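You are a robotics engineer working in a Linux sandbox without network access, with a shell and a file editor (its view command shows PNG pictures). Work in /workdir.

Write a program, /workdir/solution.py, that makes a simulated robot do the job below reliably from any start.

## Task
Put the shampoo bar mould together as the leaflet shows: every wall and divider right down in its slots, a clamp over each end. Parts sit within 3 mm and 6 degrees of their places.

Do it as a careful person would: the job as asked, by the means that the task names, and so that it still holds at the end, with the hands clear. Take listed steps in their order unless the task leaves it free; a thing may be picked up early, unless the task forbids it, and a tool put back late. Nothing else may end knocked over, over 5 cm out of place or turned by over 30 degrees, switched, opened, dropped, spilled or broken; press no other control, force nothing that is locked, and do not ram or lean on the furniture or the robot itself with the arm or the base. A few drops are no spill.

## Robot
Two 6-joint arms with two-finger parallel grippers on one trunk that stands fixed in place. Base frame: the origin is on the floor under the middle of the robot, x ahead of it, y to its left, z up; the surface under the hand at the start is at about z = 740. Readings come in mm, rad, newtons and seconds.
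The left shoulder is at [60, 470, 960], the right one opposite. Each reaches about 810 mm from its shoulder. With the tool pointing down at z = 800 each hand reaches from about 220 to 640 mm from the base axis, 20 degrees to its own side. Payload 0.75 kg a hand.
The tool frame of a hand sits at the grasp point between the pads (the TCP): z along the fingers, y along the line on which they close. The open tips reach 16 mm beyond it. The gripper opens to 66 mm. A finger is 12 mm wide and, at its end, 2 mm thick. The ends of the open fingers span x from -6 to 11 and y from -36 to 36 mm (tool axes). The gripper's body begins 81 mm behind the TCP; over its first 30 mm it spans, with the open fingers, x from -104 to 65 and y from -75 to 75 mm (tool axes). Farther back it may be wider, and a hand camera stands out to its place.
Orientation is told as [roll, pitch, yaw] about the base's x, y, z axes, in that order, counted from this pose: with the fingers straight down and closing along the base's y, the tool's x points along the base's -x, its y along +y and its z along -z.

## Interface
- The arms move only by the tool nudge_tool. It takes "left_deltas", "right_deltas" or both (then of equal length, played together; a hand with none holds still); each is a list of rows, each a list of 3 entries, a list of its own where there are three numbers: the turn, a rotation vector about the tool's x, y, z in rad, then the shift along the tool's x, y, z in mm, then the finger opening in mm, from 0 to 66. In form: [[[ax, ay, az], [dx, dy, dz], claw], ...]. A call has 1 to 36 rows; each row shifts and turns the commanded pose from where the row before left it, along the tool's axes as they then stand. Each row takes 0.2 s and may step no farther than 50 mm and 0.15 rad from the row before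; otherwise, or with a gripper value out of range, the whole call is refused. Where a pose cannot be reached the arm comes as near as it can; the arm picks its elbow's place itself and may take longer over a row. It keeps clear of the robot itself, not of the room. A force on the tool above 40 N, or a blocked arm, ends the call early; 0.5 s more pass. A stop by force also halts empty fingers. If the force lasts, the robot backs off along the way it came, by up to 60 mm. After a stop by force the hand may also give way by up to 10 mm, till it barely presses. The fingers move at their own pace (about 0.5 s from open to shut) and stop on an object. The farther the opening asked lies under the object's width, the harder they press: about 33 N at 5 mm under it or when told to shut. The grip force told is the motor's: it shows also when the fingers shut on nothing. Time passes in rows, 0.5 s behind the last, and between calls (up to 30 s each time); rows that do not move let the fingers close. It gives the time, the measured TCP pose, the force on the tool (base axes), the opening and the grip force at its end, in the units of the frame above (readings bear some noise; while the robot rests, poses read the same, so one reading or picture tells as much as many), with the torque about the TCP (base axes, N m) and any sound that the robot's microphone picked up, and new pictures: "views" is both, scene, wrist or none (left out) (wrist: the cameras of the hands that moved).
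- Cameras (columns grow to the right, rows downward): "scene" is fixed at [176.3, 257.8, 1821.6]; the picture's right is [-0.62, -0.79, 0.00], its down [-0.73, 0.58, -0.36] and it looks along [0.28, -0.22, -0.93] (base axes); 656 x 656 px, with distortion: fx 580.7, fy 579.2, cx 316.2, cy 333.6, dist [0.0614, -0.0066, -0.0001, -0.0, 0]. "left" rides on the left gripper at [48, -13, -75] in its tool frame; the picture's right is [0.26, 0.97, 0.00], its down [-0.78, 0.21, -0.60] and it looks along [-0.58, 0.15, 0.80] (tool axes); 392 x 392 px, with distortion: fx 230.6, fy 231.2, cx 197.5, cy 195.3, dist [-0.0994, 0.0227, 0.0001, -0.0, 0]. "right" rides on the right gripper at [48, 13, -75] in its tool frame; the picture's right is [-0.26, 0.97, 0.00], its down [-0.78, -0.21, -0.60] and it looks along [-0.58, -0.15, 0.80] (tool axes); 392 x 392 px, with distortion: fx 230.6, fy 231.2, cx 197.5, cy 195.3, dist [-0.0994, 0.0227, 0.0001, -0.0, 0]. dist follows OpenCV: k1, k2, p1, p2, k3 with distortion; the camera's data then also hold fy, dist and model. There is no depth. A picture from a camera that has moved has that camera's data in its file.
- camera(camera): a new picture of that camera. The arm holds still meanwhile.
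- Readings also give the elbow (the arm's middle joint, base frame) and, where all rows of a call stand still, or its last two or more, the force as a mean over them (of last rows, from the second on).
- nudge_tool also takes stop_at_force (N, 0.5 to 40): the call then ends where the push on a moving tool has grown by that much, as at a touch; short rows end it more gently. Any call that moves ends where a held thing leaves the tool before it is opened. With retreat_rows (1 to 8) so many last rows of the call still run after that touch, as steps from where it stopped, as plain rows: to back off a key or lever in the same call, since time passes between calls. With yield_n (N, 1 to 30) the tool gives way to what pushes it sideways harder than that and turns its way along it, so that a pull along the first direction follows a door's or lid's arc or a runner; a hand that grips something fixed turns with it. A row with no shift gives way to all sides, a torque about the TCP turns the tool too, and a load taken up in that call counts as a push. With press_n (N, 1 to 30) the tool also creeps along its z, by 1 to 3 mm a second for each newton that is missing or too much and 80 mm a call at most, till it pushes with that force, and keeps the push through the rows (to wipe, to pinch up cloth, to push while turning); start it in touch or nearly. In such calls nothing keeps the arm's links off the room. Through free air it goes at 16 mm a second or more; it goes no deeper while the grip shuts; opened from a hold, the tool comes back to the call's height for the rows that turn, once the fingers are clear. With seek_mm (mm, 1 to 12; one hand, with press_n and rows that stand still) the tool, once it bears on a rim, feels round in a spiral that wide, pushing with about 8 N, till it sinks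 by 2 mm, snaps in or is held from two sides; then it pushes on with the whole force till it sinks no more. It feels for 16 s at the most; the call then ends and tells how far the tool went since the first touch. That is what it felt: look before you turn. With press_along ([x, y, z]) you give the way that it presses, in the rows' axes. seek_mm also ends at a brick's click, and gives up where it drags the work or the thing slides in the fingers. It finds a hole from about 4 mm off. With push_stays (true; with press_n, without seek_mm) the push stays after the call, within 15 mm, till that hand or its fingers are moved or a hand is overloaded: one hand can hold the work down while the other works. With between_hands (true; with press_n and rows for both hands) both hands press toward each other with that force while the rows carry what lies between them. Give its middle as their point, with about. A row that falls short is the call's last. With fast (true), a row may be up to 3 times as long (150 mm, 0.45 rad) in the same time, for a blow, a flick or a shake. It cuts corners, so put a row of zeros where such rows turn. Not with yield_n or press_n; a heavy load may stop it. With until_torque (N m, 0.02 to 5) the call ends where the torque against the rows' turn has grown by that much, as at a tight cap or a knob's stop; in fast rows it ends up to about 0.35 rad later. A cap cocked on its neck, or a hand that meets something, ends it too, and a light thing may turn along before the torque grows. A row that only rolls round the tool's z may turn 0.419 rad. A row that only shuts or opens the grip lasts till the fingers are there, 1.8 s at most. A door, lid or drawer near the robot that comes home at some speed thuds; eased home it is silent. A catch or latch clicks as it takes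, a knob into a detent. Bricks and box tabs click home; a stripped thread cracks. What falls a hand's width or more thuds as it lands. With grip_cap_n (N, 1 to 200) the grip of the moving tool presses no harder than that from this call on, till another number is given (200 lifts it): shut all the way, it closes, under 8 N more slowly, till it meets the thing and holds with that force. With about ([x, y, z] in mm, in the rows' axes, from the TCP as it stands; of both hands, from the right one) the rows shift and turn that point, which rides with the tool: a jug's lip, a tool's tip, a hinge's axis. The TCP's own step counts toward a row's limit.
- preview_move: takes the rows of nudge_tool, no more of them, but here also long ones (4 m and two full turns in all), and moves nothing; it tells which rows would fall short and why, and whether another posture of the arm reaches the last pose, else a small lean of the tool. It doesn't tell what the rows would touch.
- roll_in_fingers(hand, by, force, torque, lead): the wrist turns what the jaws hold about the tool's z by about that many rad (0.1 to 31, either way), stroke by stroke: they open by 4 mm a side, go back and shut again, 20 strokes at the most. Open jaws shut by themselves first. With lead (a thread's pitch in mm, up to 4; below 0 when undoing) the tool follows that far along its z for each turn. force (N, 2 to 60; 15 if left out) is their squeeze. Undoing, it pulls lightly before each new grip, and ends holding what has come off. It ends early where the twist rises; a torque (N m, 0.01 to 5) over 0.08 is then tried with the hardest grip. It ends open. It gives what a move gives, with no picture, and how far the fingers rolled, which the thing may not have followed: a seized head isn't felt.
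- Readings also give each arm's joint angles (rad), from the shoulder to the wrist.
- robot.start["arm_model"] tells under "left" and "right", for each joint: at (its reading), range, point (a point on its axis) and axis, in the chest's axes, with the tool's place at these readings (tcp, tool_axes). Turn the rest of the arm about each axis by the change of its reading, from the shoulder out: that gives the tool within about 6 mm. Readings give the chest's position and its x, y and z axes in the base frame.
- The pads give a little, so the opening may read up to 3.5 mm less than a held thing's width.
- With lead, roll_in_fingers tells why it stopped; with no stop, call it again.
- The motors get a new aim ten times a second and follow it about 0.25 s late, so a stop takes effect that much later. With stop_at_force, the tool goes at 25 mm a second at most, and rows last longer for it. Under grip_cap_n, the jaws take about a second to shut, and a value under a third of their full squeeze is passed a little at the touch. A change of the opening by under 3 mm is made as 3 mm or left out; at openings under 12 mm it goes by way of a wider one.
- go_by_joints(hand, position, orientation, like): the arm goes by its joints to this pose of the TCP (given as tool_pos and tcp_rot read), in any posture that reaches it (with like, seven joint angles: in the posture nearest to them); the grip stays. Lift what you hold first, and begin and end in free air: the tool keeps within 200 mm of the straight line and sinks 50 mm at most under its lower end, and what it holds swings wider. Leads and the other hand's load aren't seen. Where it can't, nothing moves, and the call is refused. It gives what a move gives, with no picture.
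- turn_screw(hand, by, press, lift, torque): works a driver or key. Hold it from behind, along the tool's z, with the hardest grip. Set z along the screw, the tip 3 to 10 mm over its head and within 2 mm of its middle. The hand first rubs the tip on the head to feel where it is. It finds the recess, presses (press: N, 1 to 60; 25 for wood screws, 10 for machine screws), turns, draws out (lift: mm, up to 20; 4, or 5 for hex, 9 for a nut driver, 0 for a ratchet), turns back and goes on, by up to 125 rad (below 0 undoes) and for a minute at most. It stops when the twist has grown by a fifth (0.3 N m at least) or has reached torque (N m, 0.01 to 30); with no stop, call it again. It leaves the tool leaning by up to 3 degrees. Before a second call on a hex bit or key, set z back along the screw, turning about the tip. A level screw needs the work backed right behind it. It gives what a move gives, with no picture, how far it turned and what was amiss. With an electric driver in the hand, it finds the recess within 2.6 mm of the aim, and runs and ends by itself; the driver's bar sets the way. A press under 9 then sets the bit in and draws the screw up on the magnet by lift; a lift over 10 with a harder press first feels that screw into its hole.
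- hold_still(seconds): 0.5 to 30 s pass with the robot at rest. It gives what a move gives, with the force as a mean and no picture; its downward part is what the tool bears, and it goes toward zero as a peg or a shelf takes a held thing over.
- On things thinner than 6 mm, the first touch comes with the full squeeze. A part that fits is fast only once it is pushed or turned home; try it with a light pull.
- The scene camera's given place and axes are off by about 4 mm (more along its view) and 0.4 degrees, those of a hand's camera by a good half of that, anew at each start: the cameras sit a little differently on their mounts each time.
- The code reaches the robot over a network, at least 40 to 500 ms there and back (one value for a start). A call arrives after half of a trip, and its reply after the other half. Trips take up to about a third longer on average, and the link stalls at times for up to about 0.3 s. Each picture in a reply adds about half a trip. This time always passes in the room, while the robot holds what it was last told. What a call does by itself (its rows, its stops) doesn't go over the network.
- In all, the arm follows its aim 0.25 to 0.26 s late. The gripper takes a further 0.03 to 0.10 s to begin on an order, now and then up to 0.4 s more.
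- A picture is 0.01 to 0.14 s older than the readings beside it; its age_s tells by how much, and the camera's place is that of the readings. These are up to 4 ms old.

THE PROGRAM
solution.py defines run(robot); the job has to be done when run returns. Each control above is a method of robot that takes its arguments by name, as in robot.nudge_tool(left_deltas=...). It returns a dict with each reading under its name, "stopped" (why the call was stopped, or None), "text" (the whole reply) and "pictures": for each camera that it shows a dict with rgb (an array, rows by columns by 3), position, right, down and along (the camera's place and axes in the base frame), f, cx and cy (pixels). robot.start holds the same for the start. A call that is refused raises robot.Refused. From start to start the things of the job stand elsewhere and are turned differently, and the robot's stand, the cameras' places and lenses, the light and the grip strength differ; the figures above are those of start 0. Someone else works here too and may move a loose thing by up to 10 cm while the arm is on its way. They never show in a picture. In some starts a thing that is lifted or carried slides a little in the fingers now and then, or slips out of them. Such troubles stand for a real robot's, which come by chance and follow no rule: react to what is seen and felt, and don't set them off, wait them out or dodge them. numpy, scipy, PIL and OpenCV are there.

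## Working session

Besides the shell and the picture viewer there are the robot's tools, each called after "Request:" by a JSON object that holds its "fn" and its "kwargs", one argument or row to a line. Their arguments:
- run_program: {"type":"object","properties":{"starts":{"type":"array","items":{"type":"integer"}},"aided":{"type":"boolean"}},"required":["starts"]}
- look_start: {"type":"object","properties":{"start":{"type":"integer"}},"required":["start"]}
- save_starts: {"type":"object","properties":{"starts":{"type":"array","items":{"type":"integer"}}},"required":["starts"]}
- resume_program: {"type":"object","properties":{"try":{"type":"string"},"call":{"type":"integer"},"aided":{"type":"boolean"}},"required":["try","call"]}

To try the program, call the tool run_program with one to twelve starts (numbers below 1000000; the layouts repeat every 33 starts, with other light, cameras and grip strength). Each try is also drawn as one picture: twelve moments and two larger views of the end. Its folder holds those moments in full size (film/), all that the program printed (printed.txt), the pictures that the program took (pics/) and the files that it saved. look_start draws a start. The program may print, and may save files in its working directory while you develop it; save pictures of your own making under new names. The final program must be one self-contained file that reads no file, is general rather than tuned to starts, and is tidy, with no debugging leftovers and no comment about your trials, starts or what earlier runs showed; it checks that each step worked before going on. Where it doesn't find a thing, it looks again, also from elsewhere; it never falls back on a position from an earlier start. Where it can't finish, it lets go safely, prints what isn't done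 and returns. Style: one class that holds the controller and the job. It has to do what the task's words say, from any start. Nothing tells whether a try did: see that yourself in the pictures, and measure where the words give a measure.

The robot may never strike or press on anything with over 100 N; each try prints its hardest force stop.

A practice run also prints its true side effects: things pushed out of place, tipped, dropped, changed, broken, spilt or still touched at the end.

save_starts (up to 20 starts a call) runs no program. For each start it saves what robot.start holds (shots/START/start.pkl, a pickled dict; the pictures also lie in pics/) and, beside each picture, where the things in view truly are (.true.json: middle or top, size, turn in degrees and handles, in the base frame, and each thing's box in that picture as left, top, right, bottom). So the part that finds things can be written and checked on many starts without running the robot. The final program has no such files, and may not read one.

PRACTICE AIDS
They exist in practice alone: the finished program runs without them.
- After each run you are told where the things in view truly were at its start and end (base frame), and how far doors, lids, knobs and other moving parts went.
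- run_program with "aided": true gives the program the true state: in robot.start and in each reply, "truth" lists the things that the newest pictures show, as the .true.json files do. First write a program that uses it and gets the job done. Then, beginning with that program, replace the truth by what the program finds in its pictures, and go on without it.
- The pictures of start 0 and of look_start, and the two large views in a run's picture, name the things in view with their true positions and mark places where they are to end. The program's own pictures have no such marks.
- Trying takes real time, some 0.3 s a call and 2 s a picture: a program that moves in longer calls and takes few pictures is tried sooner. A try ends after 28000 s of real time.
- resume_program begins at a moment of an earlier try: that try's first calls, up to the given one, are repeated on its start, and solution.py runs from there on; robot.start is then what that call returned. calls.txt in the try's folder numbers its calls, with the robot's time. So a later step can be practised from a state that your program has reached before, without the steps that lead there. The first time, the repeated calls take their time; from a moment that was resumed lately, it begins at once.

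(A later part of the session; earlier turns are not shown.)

```bash
cd /workdir && cat src/e_motion.py src/f_find.py
```

```text
# ---------------------------------------------------------------- the controller and the job

class MouldBuilder:
    """Steers both arms and puts the mould together."""

    def __init__(self, robot):
        self.robot = robot
        self.reading = robot.start
        self.arms = {hand: self.new_arm(hand) for hand in HANDS}
        self.base = loose(BASE, name='base', hand=None)
        self.boards = {hand: loose(PARTS_BOARD, name='parts board', hand=hand, drawn=np.zeros(3)) for hand in HANDS}
        self.parts = [loose(CLAMP.shape, name=CLAMP.name, hand=hand, kind=CLAMP) for hand in HANDS]
        for hand in HANDS:
            for kind, x, y in HOLDERS[hand]:
                home = flat(x, y, 9 + kind.height / 2)
                self.parts.append(body(kind.shape, home, self.boards[hand], name=kind.name, hand=hand, kind=kind, home=home))

    def new_arm(self, hand):
        self.reading = {**self.reading, **self.robot.camera(camera=hand)}
        read, picture = self.read_pose(hand), self.reading['pictures'][hand]
        tool = body(gripper(66), read)
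        camera = body(None, true_mount(picture, inv(read) @ camera_pose(picture), hand), tool)
        return NS(tool=tool, camera=camera, held=None, plan=None, claw=66.0, command=read, command_known=False,
                  lag=np.r_[np.zeros(6), JOINT_PLAY], lag_doubt=np.diag(np.r_[np.full(6, 8e-3), 0.2 * JOINT_PLAY] ** 2),
                  shift=np.zeros(3), turn=np.eye(3), sightings=[])

    # ------------------------------------------------------------ moving

    def read_pose(self, hand):
        R = Rotation.from_euler('xyz', self.reading[hand + '_tcp_rot']).as_matrix() @ FINGERS_DOWN
        return frame(self.reading[hand + '_tool_pos'], R)

    def pose(self, hand):
        """Where the tool truly is: its reading, put right by what the pictures have shown."""
        arm, T = self.arms[hand], self.read_pose(hand)
        return frame(T[:3, 3] + arm.shift, arm.turn @ T[:3, :3])

    def joints(self, hand, T):
        """The joint readings at which the tool is truly at T."""
        arm = self.arms[hand]
        return inverse(hand, frame(T[:3, 3] - arm.shift, arm.turn.T @ T[:3, :3]))

    def send(self, hand, commands):
        """Plays commanded poses, and tells whether all of them were played."""
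        arm, rows = self.arms[hand], []
        for T in commands:
            start, d = arm.command, untwist(inv(arm.command) @ T)
            count = int(max(np.linalg.norm(d[:3]) / 45, np.linalg.norm(d[3:]) / 0.14)) + 1
            for k in range(1, count + 1):
                goal = start @ twist(d * k / count)
                step = untwist(inv(arm.command) @ goal)
                rows.append([step[3:].tolist(), step[:3].tolist(), float(arm.claw)])
                arm.command = goal
        done = True
        while rows and done:
            self.reading, rows = self.robot.nudge_tool(**{hand + '_deltas': rows[:36]}), rows[36:]
            done = not self.reading['stopped'] and 'out of reach' not in self.reading['text']
        if not done:
            arm.command, arm.command_known = self.read_pose(hand), False
        arm.tool.local = self.pose(hand)
        return done

    def follow(self, hand, path, free=True):
        """Leads the joints through a path of readings. Each is commanded ahead by its sag and by its play."""
        arm = self.arms[hand]
        start = reached = inverse(hand, self.read_pose(hand))
        aim, way, run, commands = inverse(hand, arm.command), np.zeros(6), np.zeros(6), []
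        for q in path:
            moves = (np.abs(q - reached) > 7e-4) | ((q - reached) * way > 0)
            run = np.where(moves & ((q - reached) * way <= 0), 0, run) + moves * np.abs(q - reached)
            way = np.where(moves, np.sign(q - reached), way)
            sag = arm.lag[:6] + usual_sag(q)
            taut = np.where(moves, reached + sag + 0.8 * way * arm.lag[6:], aim)
            if ((taut - aim) * way).max() > 8e-3 and np.abs(q - reached).max() < 0.04:
                commands.append(np.where((taut - aim) * way > 0, taut, aim))
            reached, aim = np.where(moves, q, reached), np.where(moves, q + sag + way * arm.lag[6:], aim)
            commands.append(aim)
        done = self.send(hand, [forward(hand, np.clip(c, *COMMAND_RANGE)) for c in commands])
        if done and free:
            self.learn_lag(hand, start, way * (run > 3e-3))
        return done

    def learn_lag(self, hand, start, way):
        """One Kalman step on the sag and the play of the joints that have just slid in free air."""
        arm, q = self.arms[hand], inverse(hand, self.read_pose(hand))
        lag, moved = inverse(hand, arm.command) - q - usual_sag(q), way != 0
        arm.lag_doubt += np.diag(np.repeat([1, 0.01], 6)) * (3e-4 + 0.006 * np.linalg.norm(q - start)) ** 2
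        scatter = np.linalg.pinv(joint_rates(hand, q) / np.repeat([0.35, 2.3e-3], 3)[:, None])
        noise = (scatter @ scatter.T + 7e-4 ** 2 * np.eye(6))[np.ix_(moved, moved)]
        H = np.hstack([np.eye(6), np.diag(way)])[moved]
        gain = arm.lag_doubt @ H.T @ np.linalg.inv(H @ arm.lag_doubt @ H.T + noise)
        arm.lag += gain @ np.clip(lag[moved] - H @ arm.lag, -0.025, 0.025)
        arm.lag_doubt -= gain @ H @ arm.lag_doubt
        arm.lag[6:] = np.clip(arm.lag[6:], 0.4 * JOINT_PLAY, 2 * JOINT_PLAY)

    def line(self, hand, start, goals, step):
        """The joints along straight lines through true poses, about step mm apart."""
        path = []
        for goal in goals:
            d = untwist(inv(start) @ goal)
            count = int(max(np.linalg.norm(d[:3]), 200 * np.linalg.norm(d[3:])) / step) + 1
            path += [self.joints(hand, self.within_reach(hand, blend(start, goal, k / count))) for k in range(1, count + 1)]
            start = goal
        return path

    def glide(self, hand, *goals, step=8.0, free=True):
        return self.follow(hand, self.line(hand, self.pose(hand), goals, step), free)

    def slide(self, hand, *shifts, step=3.0):
        """Shifts the command without turning it, which the arm follows best."""
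        commands = [self.arms[hand].command]
        for shift in shifts:
            count = int(np.linalg.norm(shift) / step) + 1
            commands += [shifted(commands[-1], np.asarray(shift) * k / count) for k in range(1, count + 1)]
        return self.send(hand, commands[1:])

    def creep(self, hand, way):
        """Goes along a way in short steps until the tool meets something, and eases off there."""
        heading = way / np.linalg.norm(way)
        self.slide(hand, 4 * heading, step=2)
        before = np.array(self.reading[hand + '_contact_force'])
        for _ in range(round(way @ heading / 2) - 2):
            if not self.slide(hand, 2 * heading, step=1.2) or (before - self.reading[hand + '_contact_force']) @ heading > 7:
                self.slide(hand, -5 * heading)
                break

    def settle(self, hand, goal, heading=(0, 0, -1), points=((0, 0, 0),), within=0.6, tries=4):
        """Brings the given points of the tool over their goals, with the play taken up for a move along heading."""
        q = self.joints(hand, goal)
        run_up = 6e-3 * np.sign(self.joints(hand, shifted(goal, heading)) - q)
        for k in range(tries):
            self.follow(hand, self.line(hand, self.pose(hand), [goal], 8)[:-1] + [q - run_up, q - run_up / 2, q])
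            miss = apply(self.pose(hand), points) - apply(goal, points)
            if np.linalg.norm(miss * [1, 1, 0.4], axis=1).max() < within * (1 + 0.2 * k):
                break

    def within_reach(self, hand, T, room=0.0):
        """The pose drawn toward the shoulder as far as the arm needs."""
        toward = (shoulder(hand) - wrist_of(T)) * [1, 1, 0]
        for _ in range(150):
            q = self.joints(hand, T)
            if q[1] + room < JOINT_RANGE[1, 1] and q[2] - room > JOINT_RANGE[0, 2]:
                break
            T = shifted(T, toward / np.linalg.norm(toward))
        return T

    def travel(self, hand, goal):
        """Goes up, across above everything, and down to a pose."""
        arm = self.arms[hand]
        if arm.sightings:
            T, shift, turn = min(reversed(arm.sightings), key=lambda s: pose_distance(s[0], goal))
            swing = rot((0, 0, bearing(hand, goal) - bearing(hand, T)))
            arm.shift, arm.turn = swing @ shift, swing @ turn @ swing.T
        start = self.pose(hand)
        up, over = [self.within_reach(hand, shifted(T, (0, 0, max(0, TRAVEL_Z - T[2, 3])))) for T in (start, goal)]
        turn = wrap(np.arctan2(*over[1::-1, 1]) - np.arctan2(*up[1::-1, 1]))
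        ways = [self.swing(hand, up, over, angle) for angle in (turn, turn - 2 * np.pi * np.sign(turn))]
        ways = [way for way in ways if min(map(joint_room, way)) > -0.02 and np.abs(np.diff(way, axis=0)).max() < 0.5]
        ends = self.joints(hand, up), self.joints(hand, over)
        across = ways[0] if ways else list(np.linspace(*ends, int(np.abs(ends[1] - ends[0]).max() / 0.08) + 2))
        done = self.follow(hand, self.line(hand, start, [up], 20) + across)
        if done and not arm.command_known:
            self.go_by_joints(hand, across[-1])
        require(done and self.glide(hand, goal, step=15), f'the {hand} arm was stopped on its way')

    def swing(self, hand, start, goal, angle):
        """The joints for a straight move of the wrist while the hand turns by an angle about the vertical."""
        rest = rotvec(start[:3, :3].T @ rot((0, 0, -angle)) @ goal[:3, :3])
        span = max(np.linalg.norm(wrist_of(goal) - wrist_of(start)) / 28, abs(angle) / 0.11, np.linalg.norm(rest) / 0.08)
        path = []
        for share in (1 - np.cos(np.linspace(0, np.pi, int(1.3 * span) + 2))) / 2:
            R = rot((0, 0, share * angle)) @ start[:3, :3] @ rot(share * rest)
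            wrist = wrist_of(start) * (1 - share) + wrist_of(goal) * share
            path.append(self.joints(hand, frame(wrist + HAND * R[:, 2], R)))
        return path

    def go_by_joints(self, hand, q):
        """Moves by an absolute command, after which the commanded pose is known."""
        arm, T = self.arms[hand], forward(hand, q)
        angles = Rotation.from_matrix(T[:3, :3] @ FINGERS_DOWN).as_euler('xyz')
        try:
            self.reading = self.robot.go_by_joints(hand=hand, position=T[:3, 3].tolist(), orientation=angles.tolist(),
                                                   like=np.insert(q, 2, 0).tolist())
        except self.robot.Refused:
            return
        arm.command_known = not self.reading['stopped']
        arm.command = T if arm.command_known else self.read_pose(hand)
        arm.tool.local = self.pose(hand)

    def set_claw(self, hand, opening):
        arm = self.arms[hand]
        arm.claw = opening
        self.send(hand, [arm.command] * 2)
        return self.reading[hand + '_width']

    def lift(self, hand, height, step=8.0):
        goal = shifted(self.pose(hand), (0, 0, height))
        self.glide(hand, goal, step=step, free=False)
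        shortfall = (goal - self.pose(hand))[2, 3]
        if shortfall > 10:
            self.slide(hand, (0, 0, shortfall), step=step)

    def park(self, hand):
        """Takes a hand out of the way of the other one and of the scene camera."""
        arm = self.arms[hand]
        x, y, z = (130, 170, 970) if arm.held is None else (270, 300, 960)
        goal = flat(x, y * SIDE[hand], z) @ flat(0, 0, 0, -SIDE[hand] * (1.3 if arm.held is None else 0.7)) @ frame(r=FINGERS_DOWN)
        if pose_distance(goal, self.pose(hand)) > 40:
            self.travel(hand, goal)

    # ------------------------------------------------------------ looking

    def picture(self, name):
        """A new view from a camera, with the robot masked out."""
        self.reading = {**self.reading, **self.robot.camera(camera=name)}
        picture = self.reading['pictures'][name]
        if name in HANDS:
            arm, opening = self.arms[name], self.reading[name + '_width']
            arm.tool.local, arm.tool.shape = self.pose(name), gripper(opening)
            return make_view(picture, arm.camera, name, opening)
        view = make_view(picture, body(None, camera_pose(picture)))
        for *middle, radius in np.vstack([arm_balls(hand, self.pose(hand)) for hand in HANDS]):
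            cv2.circle(view.mask, pixels(view, middle).round().astype(int).tolist(), int(radius / pixel_size(view, middle)), 1, -1)
        return view

    def things(self):
        return [self.base, *self.boards.values(), *self.parts]

    def bodies(self):
        """The things whose places are known."""
        return [b for b in self.things() if root(b).found]

    def tools(self):
        return [arm.tool for arm in self.arms.values()]

    def group(self, thing):
        return [thing] + [p for p in self.parts if p.parent is thing]

    def clarity(self, thing, caution=5):
        """The share of a thing's edges that the last fit has found; it is less if only few were in view."""
        group = self.group(thing)
        return sum(b.hits for b in group) / (sum(b.seen for b in group) + caution)

    def freedom(self, b):
        """The twists by which a body may be off its supposed pose."""
        if b.parent is None:
            return level_freedom(b, b.doubt, 0.012 * b.doubt, 0.5 * (b.shape is CLAMP.shape))
        if b.parent is self.base:
            sunk = b.doubt * (b.home is None)
            return footed_freedom(b.kind, (0.6, 0.3 + 0.2 * sunk, sunk, 0.015, 0.008 * sunk, 0.003))
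        if b.parent.shape is PARTS_BOARD:
            return footed_freedom(b.kind, (1.5, 0.7, 0, 0.3 / b.kind.thick, 0, 0.006))
        return np.diag([2 * b.doubt, 1.0, 2 * b.doubt, 0.008, 0.025 * b.doubt, 0.008])

    def tool_doubt(self, hand):
        """How far a tool may be off its supposed pose, by how near to it earlier pictures were taken."""
        arm = self.arms[hand]
        ways = [pose_distance(T, arm.tool.local) for T, _, _ in arm.sightings] or [1e3]
        return min(7, 0.8 + 0.02 * min(ways) + min(2.5, 0.03 * ways[-1]))

    def look(self, hands, *things):
        """Fits these hands and all that is near the things to new pictures; tells how clearly the things were seen, if at all."""
        views, middle = [self.picture(hand) for hand in hands], world(things[0])[:3, 3]
        near = [b for b in self.bodies() if any(np.linalg.norm(world(c)[:3, 3] - middle) < 260 for c in self.group(b))]
        for part in near:
            if part.home is not None and part is not things[0]:
                part.local = blend(part.home, part.local, 0.5)
        movers = [self.arms[hand].tool for hand in hands] + near
        doubts = [self.tool_doubt(hand) for hand in hands]
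        freedoms = [np.diag(np.repeat([doubt, 0.005 * doubt if self.arms[hand].sightings else 0.06], 3))
                    for hand, doubt in zip(hands, doubts)] + [self.freedom(b) for b in near]
        doubt, before = max(doubts + [1.5 * thing.doubt for thing in things]), [b.local for b in movers]
        clarity, poses = 0.0, before
        for stretch, alone in itertools.product((1, 3), (False, True)):
            free = [(b, S * stretch ** any(rides_on(t, b) for t in (*things, *self.tools()))) for b, S in zip(movers, freedoms)]
            if alone:
                refit(views, near + self.tools(), things[0], stretch * self.freedom(things[0]))
                reaches = (4, 3)
            else:
                for b, T in zip(movers, before):
                    b.local = T
                reaches = (40, 16, 6, 3) if doubt * stretch > 3 else (20, 8, 4, 3) if doubt > 2 else (8, 4, 3)
            fit(views, near + self.tools(), free, reaches)
            if min(map(self.clarity, things)) > clarity + 0.04:
                clarity, poses = min(map(self.clarity, things)), [b.local for b in movers]
            if clarity > 0.75:
                break
        seen = clarity > (0.68 if things[0].parent is None and things[0].shape is CLAMP.shape else 0.55)
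        for b, T in zip(movers, poses if seen else before):
            b.local = T
        if not seen:
            return 0.0
        for thing in things:
            thing.doubt = root(thing).doubt = 0.7
        for hand in hands:
            arm, read = self.arms[hand], self.read_pose(hand)
            arm.shift, arm.turn = arm.tool.local[:3, 3] - read[:3, 3], arm.tool.local[:3, :3] @ read[:3, :3].T
            arm.sightings.append((arm.tool.local, arm.shift, arm.turn))
        return clarity

    def confirm(self, hand, thing):
        """Looks at a thing, which has to be sought anew if it is not where it should be."""
        if not self.look([hand], thing):
            root(thing).found = False
            raise RuntimeError(f'the {thing.name} is not where it was')

    def view_pose(self, hand, target, distance):
        """A pose from which a hand looks down on the target, past its fingertips."""
        T = flat(0, 0, 0, bearing(hand, frame(target))) @ hold((0, 0, 0), 0.05)
        T = shifted(T, target - apply(T @ self.arms[hand].camera.local, distance * np.array([0, -0.35, 0.94])))
        return self.within_reach(hand, shifted(T, (0, 0, max(0, TRAVEL_Z - 20 - T[2, 3]))))

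    def watch_pose(self, hand, target, others):
        """A pose from which this hand sees the target past its fingertips, clear of the other hand's poses."""
        camera, options = self.arms[hand].camera.local, []
        theirs = np.vstack([apply(T, HAND_BALLS[:, :3]) for T in others])
        radii = HAND_BALLS[:, 3:] + np.tile(HAND_BALLS[:, 3], len(others))
        for lean, distance in itertools.product((0.3, 0.45, 0.6, 0.75, 0.9), range(190, 380, 10)):
            T = flat(0, 0, 0, bearing(hand, frame(target))) @ hold((0, 0, 0), lean)
            T = shifted(T, target - apply(T @ camera, distance * np.array([0.05 * SIDE[hand], -0.38, 0.92])))
            room = (np.linalg.norm(apply(T, HAND_BALLS[:, :3])[:, None] - theirs, axis=2) - radii).min()
            faults = max(0, 25 - room) + max(0, 862 - T[2, 3]) + 200 * max(0, 0.08 - joint_room(self.joints(hand, T)))
            options.append((distance + 20 * faults + 80 * lean, T))
        return min(options, key=lambda o: o[0])[1]

    # ------------------------------------------------------------ finding

    def zone(self, thing):
        """The part of the bench (x0, x1, y0, y1) on which a thing's middle is sought."""
        if thing is self.base:
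            return 260, 720, -220, 260
        if thing.shape is PARTS_BOARD:
            return 400, 720, *sorted(SIDE[thing.hand] * np.array([60, 580]))
        x, y, _ = world(thing)[:3, 3] if thing.local[2, 3] else apply(world(self.boards[thing.hand]), (0, -140, 0))
        return x - 180, x + 180, y - 180, y + 180

    def candidates(self, view, thing):
        """The poses in which a view may show the base or a board, with their merits, the best first."""
        yaws = WORK_YAW + np.arange(-1.57, 1.57, 0.09) if thing is self.base else np.arange(-2.2, -0.93, 0.07)
        group, places, found = self.group(thing), raster(self.zone(thing), 9, TABLE_Z), []
        places = places[in_sight(unmasked(view), places)]
        if len(places):
            scores, poses = search(view, group, [flat(0, 0, 0, yaw) for yaw in yaws], places, 9)
            for k in distinct(scores, places, 25, 4):
                thing.local = shifted(poses[k], places[k])
                fit([view], group, [(thing, level_freedom(thing, 8, 0.06, 0.6))], (round(16 / pixel_size(view, places[k])), 4, 3))
                found.append((self.clarity(thing, 20), on_table(thing.local)))
        return sorted(found, key=lambda f: -f[0])

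    def knob_places(self, views, target, hidden):
        """Likely places for a clamp's knob near a target, with their odds; if it is hidden, it hangs in the mould."""
        if hidden:
            knobs = apply(world(self.base), np.vstack([raster((-130, 130, -55, 55), 4, z) for z in (62, 70, 78)]))
            knobs = knobs[np.linalg.norm(knobs - target, axis=1) < 130]
            return knobs, np.ones(len(knobs))
        x, y, _ = target
        knobs = np.vstack([raster((x - 150, x + 150, y - 150, y + 150), 4, TABLE_Z + z) for z in range(7, 115, 8)])
        odds = np.prod([knob_likeness(view, knobs) for view in views], 0)
        for other in self.bodies():
            odds *= other.shape is not CLAMP.shape or np.linalg.norm(knobs - apply(world(other), KNOB), axis=1) > 25
        best = np.argsort(-odds)[:min(3000, (odds > 0.2).sum())]
        return knobs[best], odds[best]

    def clamp_candidates(self, views, clamp, target):
        """The poses in which two views may show a clamp near the target, with their merits, the best first."""
        near = [b for b in self.bodies() if np.linalg.norm(world(b)[:3, 3] - target) < 300]
        lines, found = [strange_lines(view, near + self.tools()) for view in views], []
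        for roll, pitch in CLAMP_RESTS:
            knobs, odds = self.knob_places(views, target, roll > 3)
            if any(merit > 0.78 for merit, _ in found) or not len(knobs):
                continue
            poses = [frame(r=Rotation.from_euler('xyz', (roll, pitch, yaw)).as_matrix()) @ frame(-KNOB)
                     for yaw in np.arange(0, 2 * np.pi if pitch or 1 < roll < 2 else np.pi, 0.08)]
            scores = np.array([sum(clamp_likeness(*pair, T, knobs) for pair in zip(views, lines)) for T in poses])
            for k in distinct(scores.max(0) * odds ** 0.5, knobs, 15, 4):
                clamp.local = shifted(poses[scores[:, k].argmax()], knobs[k])
                for reaches in ((10, 5), (5, 3)):
                    fit(views, near + [clamp], [(clamp, np.diag([4, 4, 4, 0.04, 0.06, 0.06]))], reaches, 12)
                found.append((self.clarity(clamp, 30), clamp.local))
        return sorted(found, key=lambda f: -f[0])

    def close_look(self, thing, target):
        """Goes to look for a thing at a target, from two sides if it is a clamp, and gives its candidates."""
        hand = min((hand for hand in HANDS if self.arms[hand].held is None), key=lambda hand: np.linalg.norm(shoulder(hand) - target))
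        marks = [b for b in (self.base, *self.boards.values()) if b.found]
        self.park(OTHER[hand])
        self.arms[hand].claw = 66.0
        if thing.shape is not CLAMP.shape:
            self.travel(hand, self.view_pose(hand, target, 330))
            return self.candidates(self.picture(hand), thing)
        middle, views = self.view_pose(hand, target, 235), []
        for aside in (-35, 35):
            self.travel(hand, self.within_reach(hand, middle @ frame((0, aside, 0))))
            self.look([hand], min(marks, key=lambda b: np.linalg.norm(world(b)[:3, 3] - target)))
            views.append(self.picture(hand))
            views[-1].camera = body(None, world(views[-1].camera))
        if hand != thing.hand:
            self.park(hand)
        return self.clamp_candidates(views, thing, target)

    def seek(self, thing, scene):
        """Finds a loose thing: in the scene's picture if that shows it well, else from close by, likely places first."""
        before, places, visited = thing.local, raster(self.zone(thing), 3, TABLE_Z + 40), []
        middle, found = places.mean(0), [] if thing.shape is CLAMP.shape else self.candidates(scene, thing)
        targets = [T[:3, 3] for _, T in found[:3]]
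        if thing.shape is CLAMP.shape:
            odds = knob_likeness(scene, places) * np.exp(-0.5 * (np.linalg.norm(places - middle, axis=1) / 110) ** 2)
            targets = list(places[distinct(odds, places, 60, 2)])
        targets += sorted(middle + raster((-100, 101, -100, 101), 100, 0), key=lambda place: np.linalg.norm(place - middle))
        while not found or found[0][0] < 0.73:
            thing.local = before
            targets = [np.maximum(place, (DECK_X + 60, -np.inf, 0)) for place in targets]
            targets = [place for place in targets if all(np.linalg.norm(place - seen) > 45 for seen in visited)]
            require(targets, f'the {thing.name} is not to be found')
            visited.append(targets[0])
            found = self.close_look(thing, targets[0])
        thing.local, thing.found, thing.doubt = found[0][1], True, 5.0

    def survey(self):
        """Finds what is needed and has no known place."""
        lost = [b for b in self.things() if b.parent is None and not b.found]
        lost = [b for b in lost if b.shape is not PARTS_BOARD or len(self.group(b)) > 1 or b.drawn.any()]
        if lost:
            for hand in HANDS:
                self.park(hand)
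            scene = self.picture('scene')
            for thing in lost:
                self.seek(thing, scene)
```

```bash
cd /workdir && cat src/z_dev.py build.py sub.py sm.py
```

```text
# ======== dev only
import time, pickle, traceback, builtins
LOG = [None]
def print(*a, **k): builtins.print(*a, file=LOG[0], flush=True, **k)
np.set_printoptions(precision=1, suppress=True, linewidth=200)
def F(v, n=1): return '[' + ' '.join('%.*f' % (n, x) for x in np.ravel(v)) + ']'
NAMES = {id(SIDE_WALL): 'side', id(END_WALL): 'end', id(LONG_DIVIDER): 'long', id(SHORT_DIVIDER): 'short', id(CLAMP): 'clamp'}
def name_of(b):
    return NAMES[id(b.kind)] if hasattr(b, 'kind') else 'base' if b.shape is BASE else 'board' if b.shape is PARTS_BOARD else 'tool'
def draw(view, bodies, text='', sc=1.5):
    im = cv2.resize(view.picture['rgb'][..., ::-1], None, fx=sc, fy=sc, interpolation=cv2.INTER_CUBIC)
    e = visible_edges(view, bodies)
    if len(e.X) > 2:
        o, s = match_edges(view, e, 3)
        for u, h in zip((e.uv + .5) * sc - .5, ((np.abs(o) < 1.3) & (s > .15)).any(1)):
            im[int(round(u[1])), int(round(u[0]))] = (0, 255, 0) if h else (0, 0, 255)
    cv2.putText(im, text, (4, 14), 0, 0.45, (0, 255, 255), 1)
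    return im

TRUE_NAMES = dict(side='mould side', end='mould end', long='long divider', short='short divider', clamp='mould clamp')
import io
def shared():
    d = dict(BASE=BASE, PARTS_BOARD=PARTS_BOARD)
    for n in ('SIDE_WALL', 'END_WALL', 'LONG_DIVIDER', 'SHORT_DIVIDER', 'CLAMP'):
        d[n] = globals()[n]; d[n + '.shape'] = globals()[n].shape
    return d
def dumps(x):
    ids = {id(v): n for n, v in shared().items()}
    f = io.BytesIO(); p = pickle.Pickler(f); p.persistent_id = lambda o: ids.get(id(o))
    p.dump(x); return f.getvalue()
def loads(b):
    p = pickle.Unpickler(io.BytesIO(b)); p.persistent_load = lambda n: shared()[n]
    return p.load()

class Dev(MouldBuilder):
    shot = 0
    taken = {}
    truths = []
    def send(self, hand, commands):
        ok = super().send(hand, commands)
        if not ok: print('  !! stop', hand, F(self.pose(hand)[:3, 3], 0), 't', self.reading['time_s'], str(self.reading['stopped']).split('(the read')[0][-50:], [l[-75:] for l in self.reading['text'].split('\n') if 'reach' in l])
        if 'thud' in self.reading['text']: print('  !! thud', self.reading['time_s'])
        return ok
    def picture(self, name):
        view = super().picture(name)
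        self.taken[name] = view.picture
        self.truths = self.truths + list(self.reading.get('truth') or [])
        return view
    def true_miss(self, focus):
        """estimated minus true place of the focus, relative to what it is measured against, in the focus's axes"""
        def find(b, names):
            c = [t for t in self.truths if t['name'] == names]
            return min(c, key=lambda t: np.linalg.norm(np.array(t['centre']) - world(b)[:3, 3]), default=None)
        if not hasattr(focus, 'kind'):
            t = find(focus, 'mould base' if focus is self.base else 'parts board')
            return '' if t is None else 'abs ' + F(world(focus)[:2, 3] - t['centre'][:2]) + ' yaw %.0f true %.0f' % (np.degrees(yaw_of(world(focus))), t['yaw'])
        t = find(focus, TRUE_NAMES[name_of(focus)])
        if t is None: return ''
        d = world(focus)[:3, 3] - t['centre']
        if any(focus.parent is x for x in self.tools()) or focus.parent is self.base:
            tb = find(self.base, 'mould base')
            if tb is not None:
                return 'rel ' + F(world(focus)[:3, :3].T @ (d - (world(self.base)[:3, 3] + (0, 0, 12) - tb['centre'])))
        return 'abs ' + F(d) + ' dyaw %.0f tilt %.0f' % (np.degrees(wrap(yaw_of(world(focus)) - np.radians(t['yaw']), np.pi)), t.get('tilt', 0))
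    def snapshot(self, *args):
        self.shot += 1
        return dumps(({n: v for n, v in self.__dict__.items() if n not in ('robot', 'taken', 'reading', 'truths')}, *args))
    def save(self, state, taken):
        if type(self.robot).__name__ != 'Fake':
            pickle.dump((state, {n: v for n, v in self.reading.items() if n != 'pictures'}, {n: {**p, 'rgb': cv2.imencode('.png', p['rgb'])[1]} for n, p in taken.items()}, self.truths), open('look_%03d.pkl' % self.shot, 'wb'))
    def look(self, hands, *things, **k):
        t = time.process_time()
        before = {h: self.pose(h) for h in hands}
        state = self.snapshot(hands, things)
        self.taken, self.truths, self.views = {}, [], []
        for b in self.bodies(): b.seen = b.hits = 0
        result = super().look(hands, *things, **k)
        self.save(state, self.taken)
        print('    L%d%s %s %.2f %s' % (self.shot, '' if result else ' FAIL', name_of(things[0]), result, self.true_miss(things[0])), '#',
              ' '.join('%s%s %d/%d' % ('*' * (b is things[0]), name_of(b), b.hits, b.seen) for b in self.bodies() if b.seen), '%.1fs' % (time.process_time() - t),
              *['%s jump %s %s q %s' % (h, F((self.pose(h) - before[h])[:3, 3]), F(np.degrees(rotvec(self.pose(h)[:3, :3] @ before[h][:3, :3].T))), F(inverse(h, self.read_pose(h)), 2)) for h in hands])
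        return result
    def candidates(self, view, thing):
        name = [n for n, p in self.taken.items() if p is view.picture] or ['scene']
        self.save(self.snapshot(name, [thing]), {name[0]: view.picture})
        found = super().candidates(view, thing)
        before = thing.local
        if found: thing.local = found[0][1]
        print('    C%d %s %s %s %s' % (self.shot, name[0], name_of(thing), F([f[0] for f in found[:1] + [g for g in found if pose_distance(g[1], found[0][1]) > 25][:1]], 2), self.true_miss(thing)))
        thing.local = before
        return found
    def clamp_candidates(self, views, clamp, target):
        t = time.process_time()
        state = self.snapshot([world(v.camera) for v in views], clamp, target, [v.mask.astype(np.uint8) for v in views])
        self.save(state, {k: v.picture for k, v in enumerate(views)})
        found = super().clamp_candidates(views, clamp, target)
        before = clamp.local
        if found: clamp.local = found[0][1]
        print('    K%d at %s %s %s up %s %.0fs' % (self.shot, F(target[:2], 0), F([f[0] for f in found[:1] + [g for g in found if pose_distance(g[1], found[0][1]) > 25 and pose_distance(g[1] @ flat(0, 0, 0, np.pi), found[0][1]) > 25][:1]], 2), self.true_miss(clamp), F(clamp.local[2, :3], 2), time.process_time() - t))
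        clamp.local = before
        return found
    def centre(self, hand, clamp, plan):
        n = self.shot
        super().centre(hand, clamp, plan)
        self.note('centre%d' % (self.shot - n), hand, clamp, plan)
    def note(self, tag, hand, part, plan):
        d = self.misses(part, plan.seat)[::-int(plan.near_end)] * [plan.near_end, 1, 1]
        print('  %-8s near %s far %s F %s' % (tag, F(d[0]), F(d[1]), F(self.reading[hand + '_contact_force'], 0)), '# slip', F(untwist(plan.grip @ part.local) * [1, 1, 1, 57, 57, 57]))
    def enter(self, hand, part, plan, dither):
        n = self.shot
        ok = super().enter(hand, part, plan, dither)
        self.note('%s%d %s' % ('in' if ok else '!! NOT IN', self.shot - n - 1, name_of(part)), hand, part, plan)
        return ok
    def lower(self, hand, part, plan):
        t = self.reading['time_s']
        ok = super().lower(hand, part, plan)
        self.note('%sdown %.0fs' % ('' if ok else '!! NOT ', self.reading['time_s'] - t), hand, part, plan)
        return ok
    def sits_well(self, part, seat):
        ok = super().sits_well(part, seat)
        if self.shot != getattr(self, 'sat', 0): print('  sits' if ok else '  !! sits not', F(self.misses(part, seat)))
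        self.sat = self.shot
        return ok
    def pick(self, hand, part, seats):
        print('== pick', hand, name_of(part), F(world(part)[:3, 3], 0), 't', self.reading['time_s'])
        super().pick(hand, part, seats)
        plan = self.arms[hand].plan
        print('  plan cost %.2f tilt %.0f lean %.0f tips %s w %.1f # q %s' % (plan.cost, np.degrees(plan.tilt), np.degrees(np.arcsin(plan.grip[2, 0])), F(apply(plan.grip, (0, 0, 16)), 0), self.reading[hand + '_width'], F(self.joints(hand, world(self.base) @ plan.seat @ plan.grip), 2)))
    def pull(self, hand, thing, grip, width, route):
        print('== pull', hand, name_of(thing), F(world(thing)[:2, 3]), '%.0f' % np.degrees(yaw_of(world(thing))), '->', F(route[-1][:2, 3]), '%.0f' % np.degrees(yaw_of(route[-1])), 'room', F([self.room_round(thing, T) for T in route], 0))
        super().pull(hand, thing, grip, width, route)
        print('   now', F(world(thing)[:2, 3]), '%.0f' % np.degrees(yaw_of(world(thing))))
    def stand_up(self, hand, clamp):
        print('== stand up', hand)
        super().stand_up(hand, clamp)
    def persist(self, step, *a):
        def logged(*a):
            try:
                return step(*a)
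            except Exception as e:
                print('  !! SETBACK', str(e), 't', self.reading['time_s'], 'L', self.shot, *['%s w %.1f z %.0f' % (h[0], self.reading[h + '_width'], self.pose(h)[2, 3]) for h in HANDS])
                if not isinstance(e, RuntimeError): print(traceback.format_exc())
                raise
        return super().persist(logged, *a)

def run(robot):
    LOG[0] = open('log.txt', 'w')
    m = Dev(robot)
    m.build()
    print('== end t', m.reading['time_s'], 'fitted', sum(map(m.fitted, m.parts)))
import sys,glob,os
files=sorted(glob.glob('/workdir/src/[a-y]_*.py'))
s=''.join(open(f).read() for f in files)
dev=open('/workdir/src/z_dev.py').read()
open('/workdir/core.py','w').write(s+dev)
extra=''.join(open('/workdir/modes/%s.py'%a).read() for a in sys.argv[1:] if a!='final')
open('/workdir/solution.py','w').write(s if 'final' in sys.argv else s+dev+extra)
def sub(f,*pairs):
    f='/workdir/src/'+f+'.py'
    s=open(f).read()
    for a,b in zip(pairs[::2],pairs[1::2]):
        assert a in s,(f,a)
        s=s.replace(a,b)
    open(f,'w').write(s)
def cut(f,a,b,new):
    f='/workdir/src/'+f+'.py'
    s=open(f).read(); i=s.index(a); j=s.index(b,i+1) if b else len(s)
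    open(f,'w').write(s[:i]+new+s[j:])
import sys,glob,re
# sm.py run start [-v | -q]: view of a log (-q: only trouble and steps; -v: all)
for f in sorted(glob.glob('runs/%03d_start%s/log.txt'%(int(sys.argv[1]),sys.argv[2].replace('all','*')))):
    print('#####',f)
    for l in open(f):
        l=l.rstrip()
        if '-v' not in sys.argv: l=l.split(' #')[0]
        if '-q' in sys.argv and not re.search(r'!!|FAIL|== end|Not done|== stand|== pull \w+ board|Error',l): continue
        print(l[:400 if '-v' in sys.argv else 170])
```

```bash
cd /workdir && python sm.py 33 146 | cut -c1-150 | tail -60
```

```text
    L67 short 0.83 rel [-0.1 0.4 0.1]
    L68 short 0.89 rel [-0.2 0.8 0.2]
  in1 short near [1.7 0.4 35.9] far [1.9 -0.3 42.5] F [-0 -0 4]
  down 6s  near [-0.2 1.2 -0.9] far [-0.2 0.6 -0.4] F [2 3 6]
    L69 short 0.92 rel [-0.0 -0.1 -0.1]
  sits [-0.1 0.7 -0.0 -0.1 0.1 -0.2]
== pick right short [573 -284 780] t 503.9
    L70 base 0.95 abs [-10.5 2.1] yaw -55 true 124
    L71 short 0.69 abs [-4.0 1.3 0.0] dyaw 1 tilt 0
  plan cost 0.06 tilt 0 lean -18 tips [-16 0 7] w 2.9
    L72 short 0.76 rel [-0.8 1.1 0.3]
    L73 short 0.77 rel [-0.3 0.4 0.5]
    L74 short 0.86 rel [-1.3 0.1 -0.1]
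    L75 short 0.82 rel [-0.9 -0.2 -0.5]
  in2 short near [2.5 0.7 44.4] far [2.5 -0.0 44.6] F [9 16 -3]
  down 7s  near [0.3 1.6 0.2] far [0.3 1.4 0.4] F [2 2 4]
    L76 short 0.93 rel [-1.1 -0.5 -0.2]
  sits [-0.5 0.2 -0.2 -0.5 -0.7 -0.2]
== pick right short [578 -428 780] t 566.0
    L77 base 0.96 abs [-10.3 2.5] yaw -55 true 124
    L78 short 0.65 abs [-2.3 1.8 0.0] dyaw 1 tilt 0
  plan cost 0.06 tilt 0 lean -18 tips [-16 0 7] w 2.9
    L79 short 0.76 rel [-1.5 -0.0 -0.0]
    L80 short 0.80 rel [-1.2 -0.0 -0.1]
    L81 short 0.82 rel [-1.5 0.3 -0.0]
  in1 short near [2.5 0.8 40.7] far [2.7 0.7 47.2] F [1 1 5]
  down 7s  near [1.4 -0.2 -0.8] far [1.4 0.4 -0.5] F [1 2 4]
    L82 short 0.92 rel [-1.6 -0.5 -0.3]
  sits [-1.0 0.0 -0.4 -1.0 0.1 -0.2]
== pick right clamp [376 -326 767] t 612.8
    L83 base 0.95 abs [-10.4 2.5] yaw -55 true 124
    L84 clamp 0.91 abs [-5.4 -0.1 1.6] dyaw 1 tilt 4
  !! SETBACK the clamp has slipped out of the fingers t 633.9 L 84 l w 65.8 z 945 r w 0.0 z 827
  !! stop left [333 31 946] t 634.9 e tool; the commanded pose is now the measured one []
    C85 scene base [0.94 0.67] abs [-5.5 0.6] yaw -56 true 124
== pick right clamp [379 -323 769] t 650.1
    L86 base 0.94 abs [-10.3 2.7] yaw -55 true 124
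    L87 FAIL clamp 0.00 abs [9.6 -1.1 21.6] dyaw 17 tilt 90
  !! SETBACK the clamp is not where it was t 666.7 L 87 l w 65.8 z 950 r w 66.0 z 855
    C88 scene base [0.94 0.67] abs [-5.6 0.8] yaw -56 true 124
    L89 board 0.91 abs [-4.0 0.9] yaw -88 true -89
    L90 board 0.92 abs [-4.0 1.1] yaw -88 true -89
    K91 at [370 -293] [0.80 0.68] abs [-4.7 -0.7 5.0] dyaw 3 tilt 90 up [0.11 0.97 0.22] 3s
== stand up right
    L92 clamp 0.80 abs [-3.6 -0.8 3.8] dyaw 4 tilt 90
    L93 clamp 0.82 abs [-2.8 -0.7 4.3] dyaw 1 tilt 90
  !! stop right [386 -316 774] t 723.1 e tool; the commanded pose is now the measured one []
  !! SETBACK the clamp has slipped out of the fingers t 724.7 L 93 l w 65.8 z 965 r w 0.0 z 794
    C94 scene base [0.94 0.66] abs [-5.6 0.8] yaw -56 true 124
== stand up right
    L95 clamp 0.80 abs [-3.0 0.7 4.2] dyaw 3 tilt 90
    L96 clamp 0.81 abs [-2.5 0.1 4.2] dyaw 1 tilt 90
  !! SETBACK the clamp is not in the fingers t 763.1 L 96 l w 65.8 z 965 r w 0.0 z 771
    C97 scene base [0.94 0.66] abs [-5.6 0.8] yaw -56 true 124
== stand up right
    L98 clamp 0.77 abs [-1.8 -0.3 4.1] dyaw 3 tilt 90
    L99 clamp 0.81 abs [-1.2 -0.8 4.1] dyaw 2 tilt 90
  !! SETBACK the clamp is not in the fingers t 800.9 L 99 l w 65.8 z 965 r w 0.0 z 771
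Not done, as the clamp is not in the fingers: clamp, clamp
== end t 813.0 fitted 9
```

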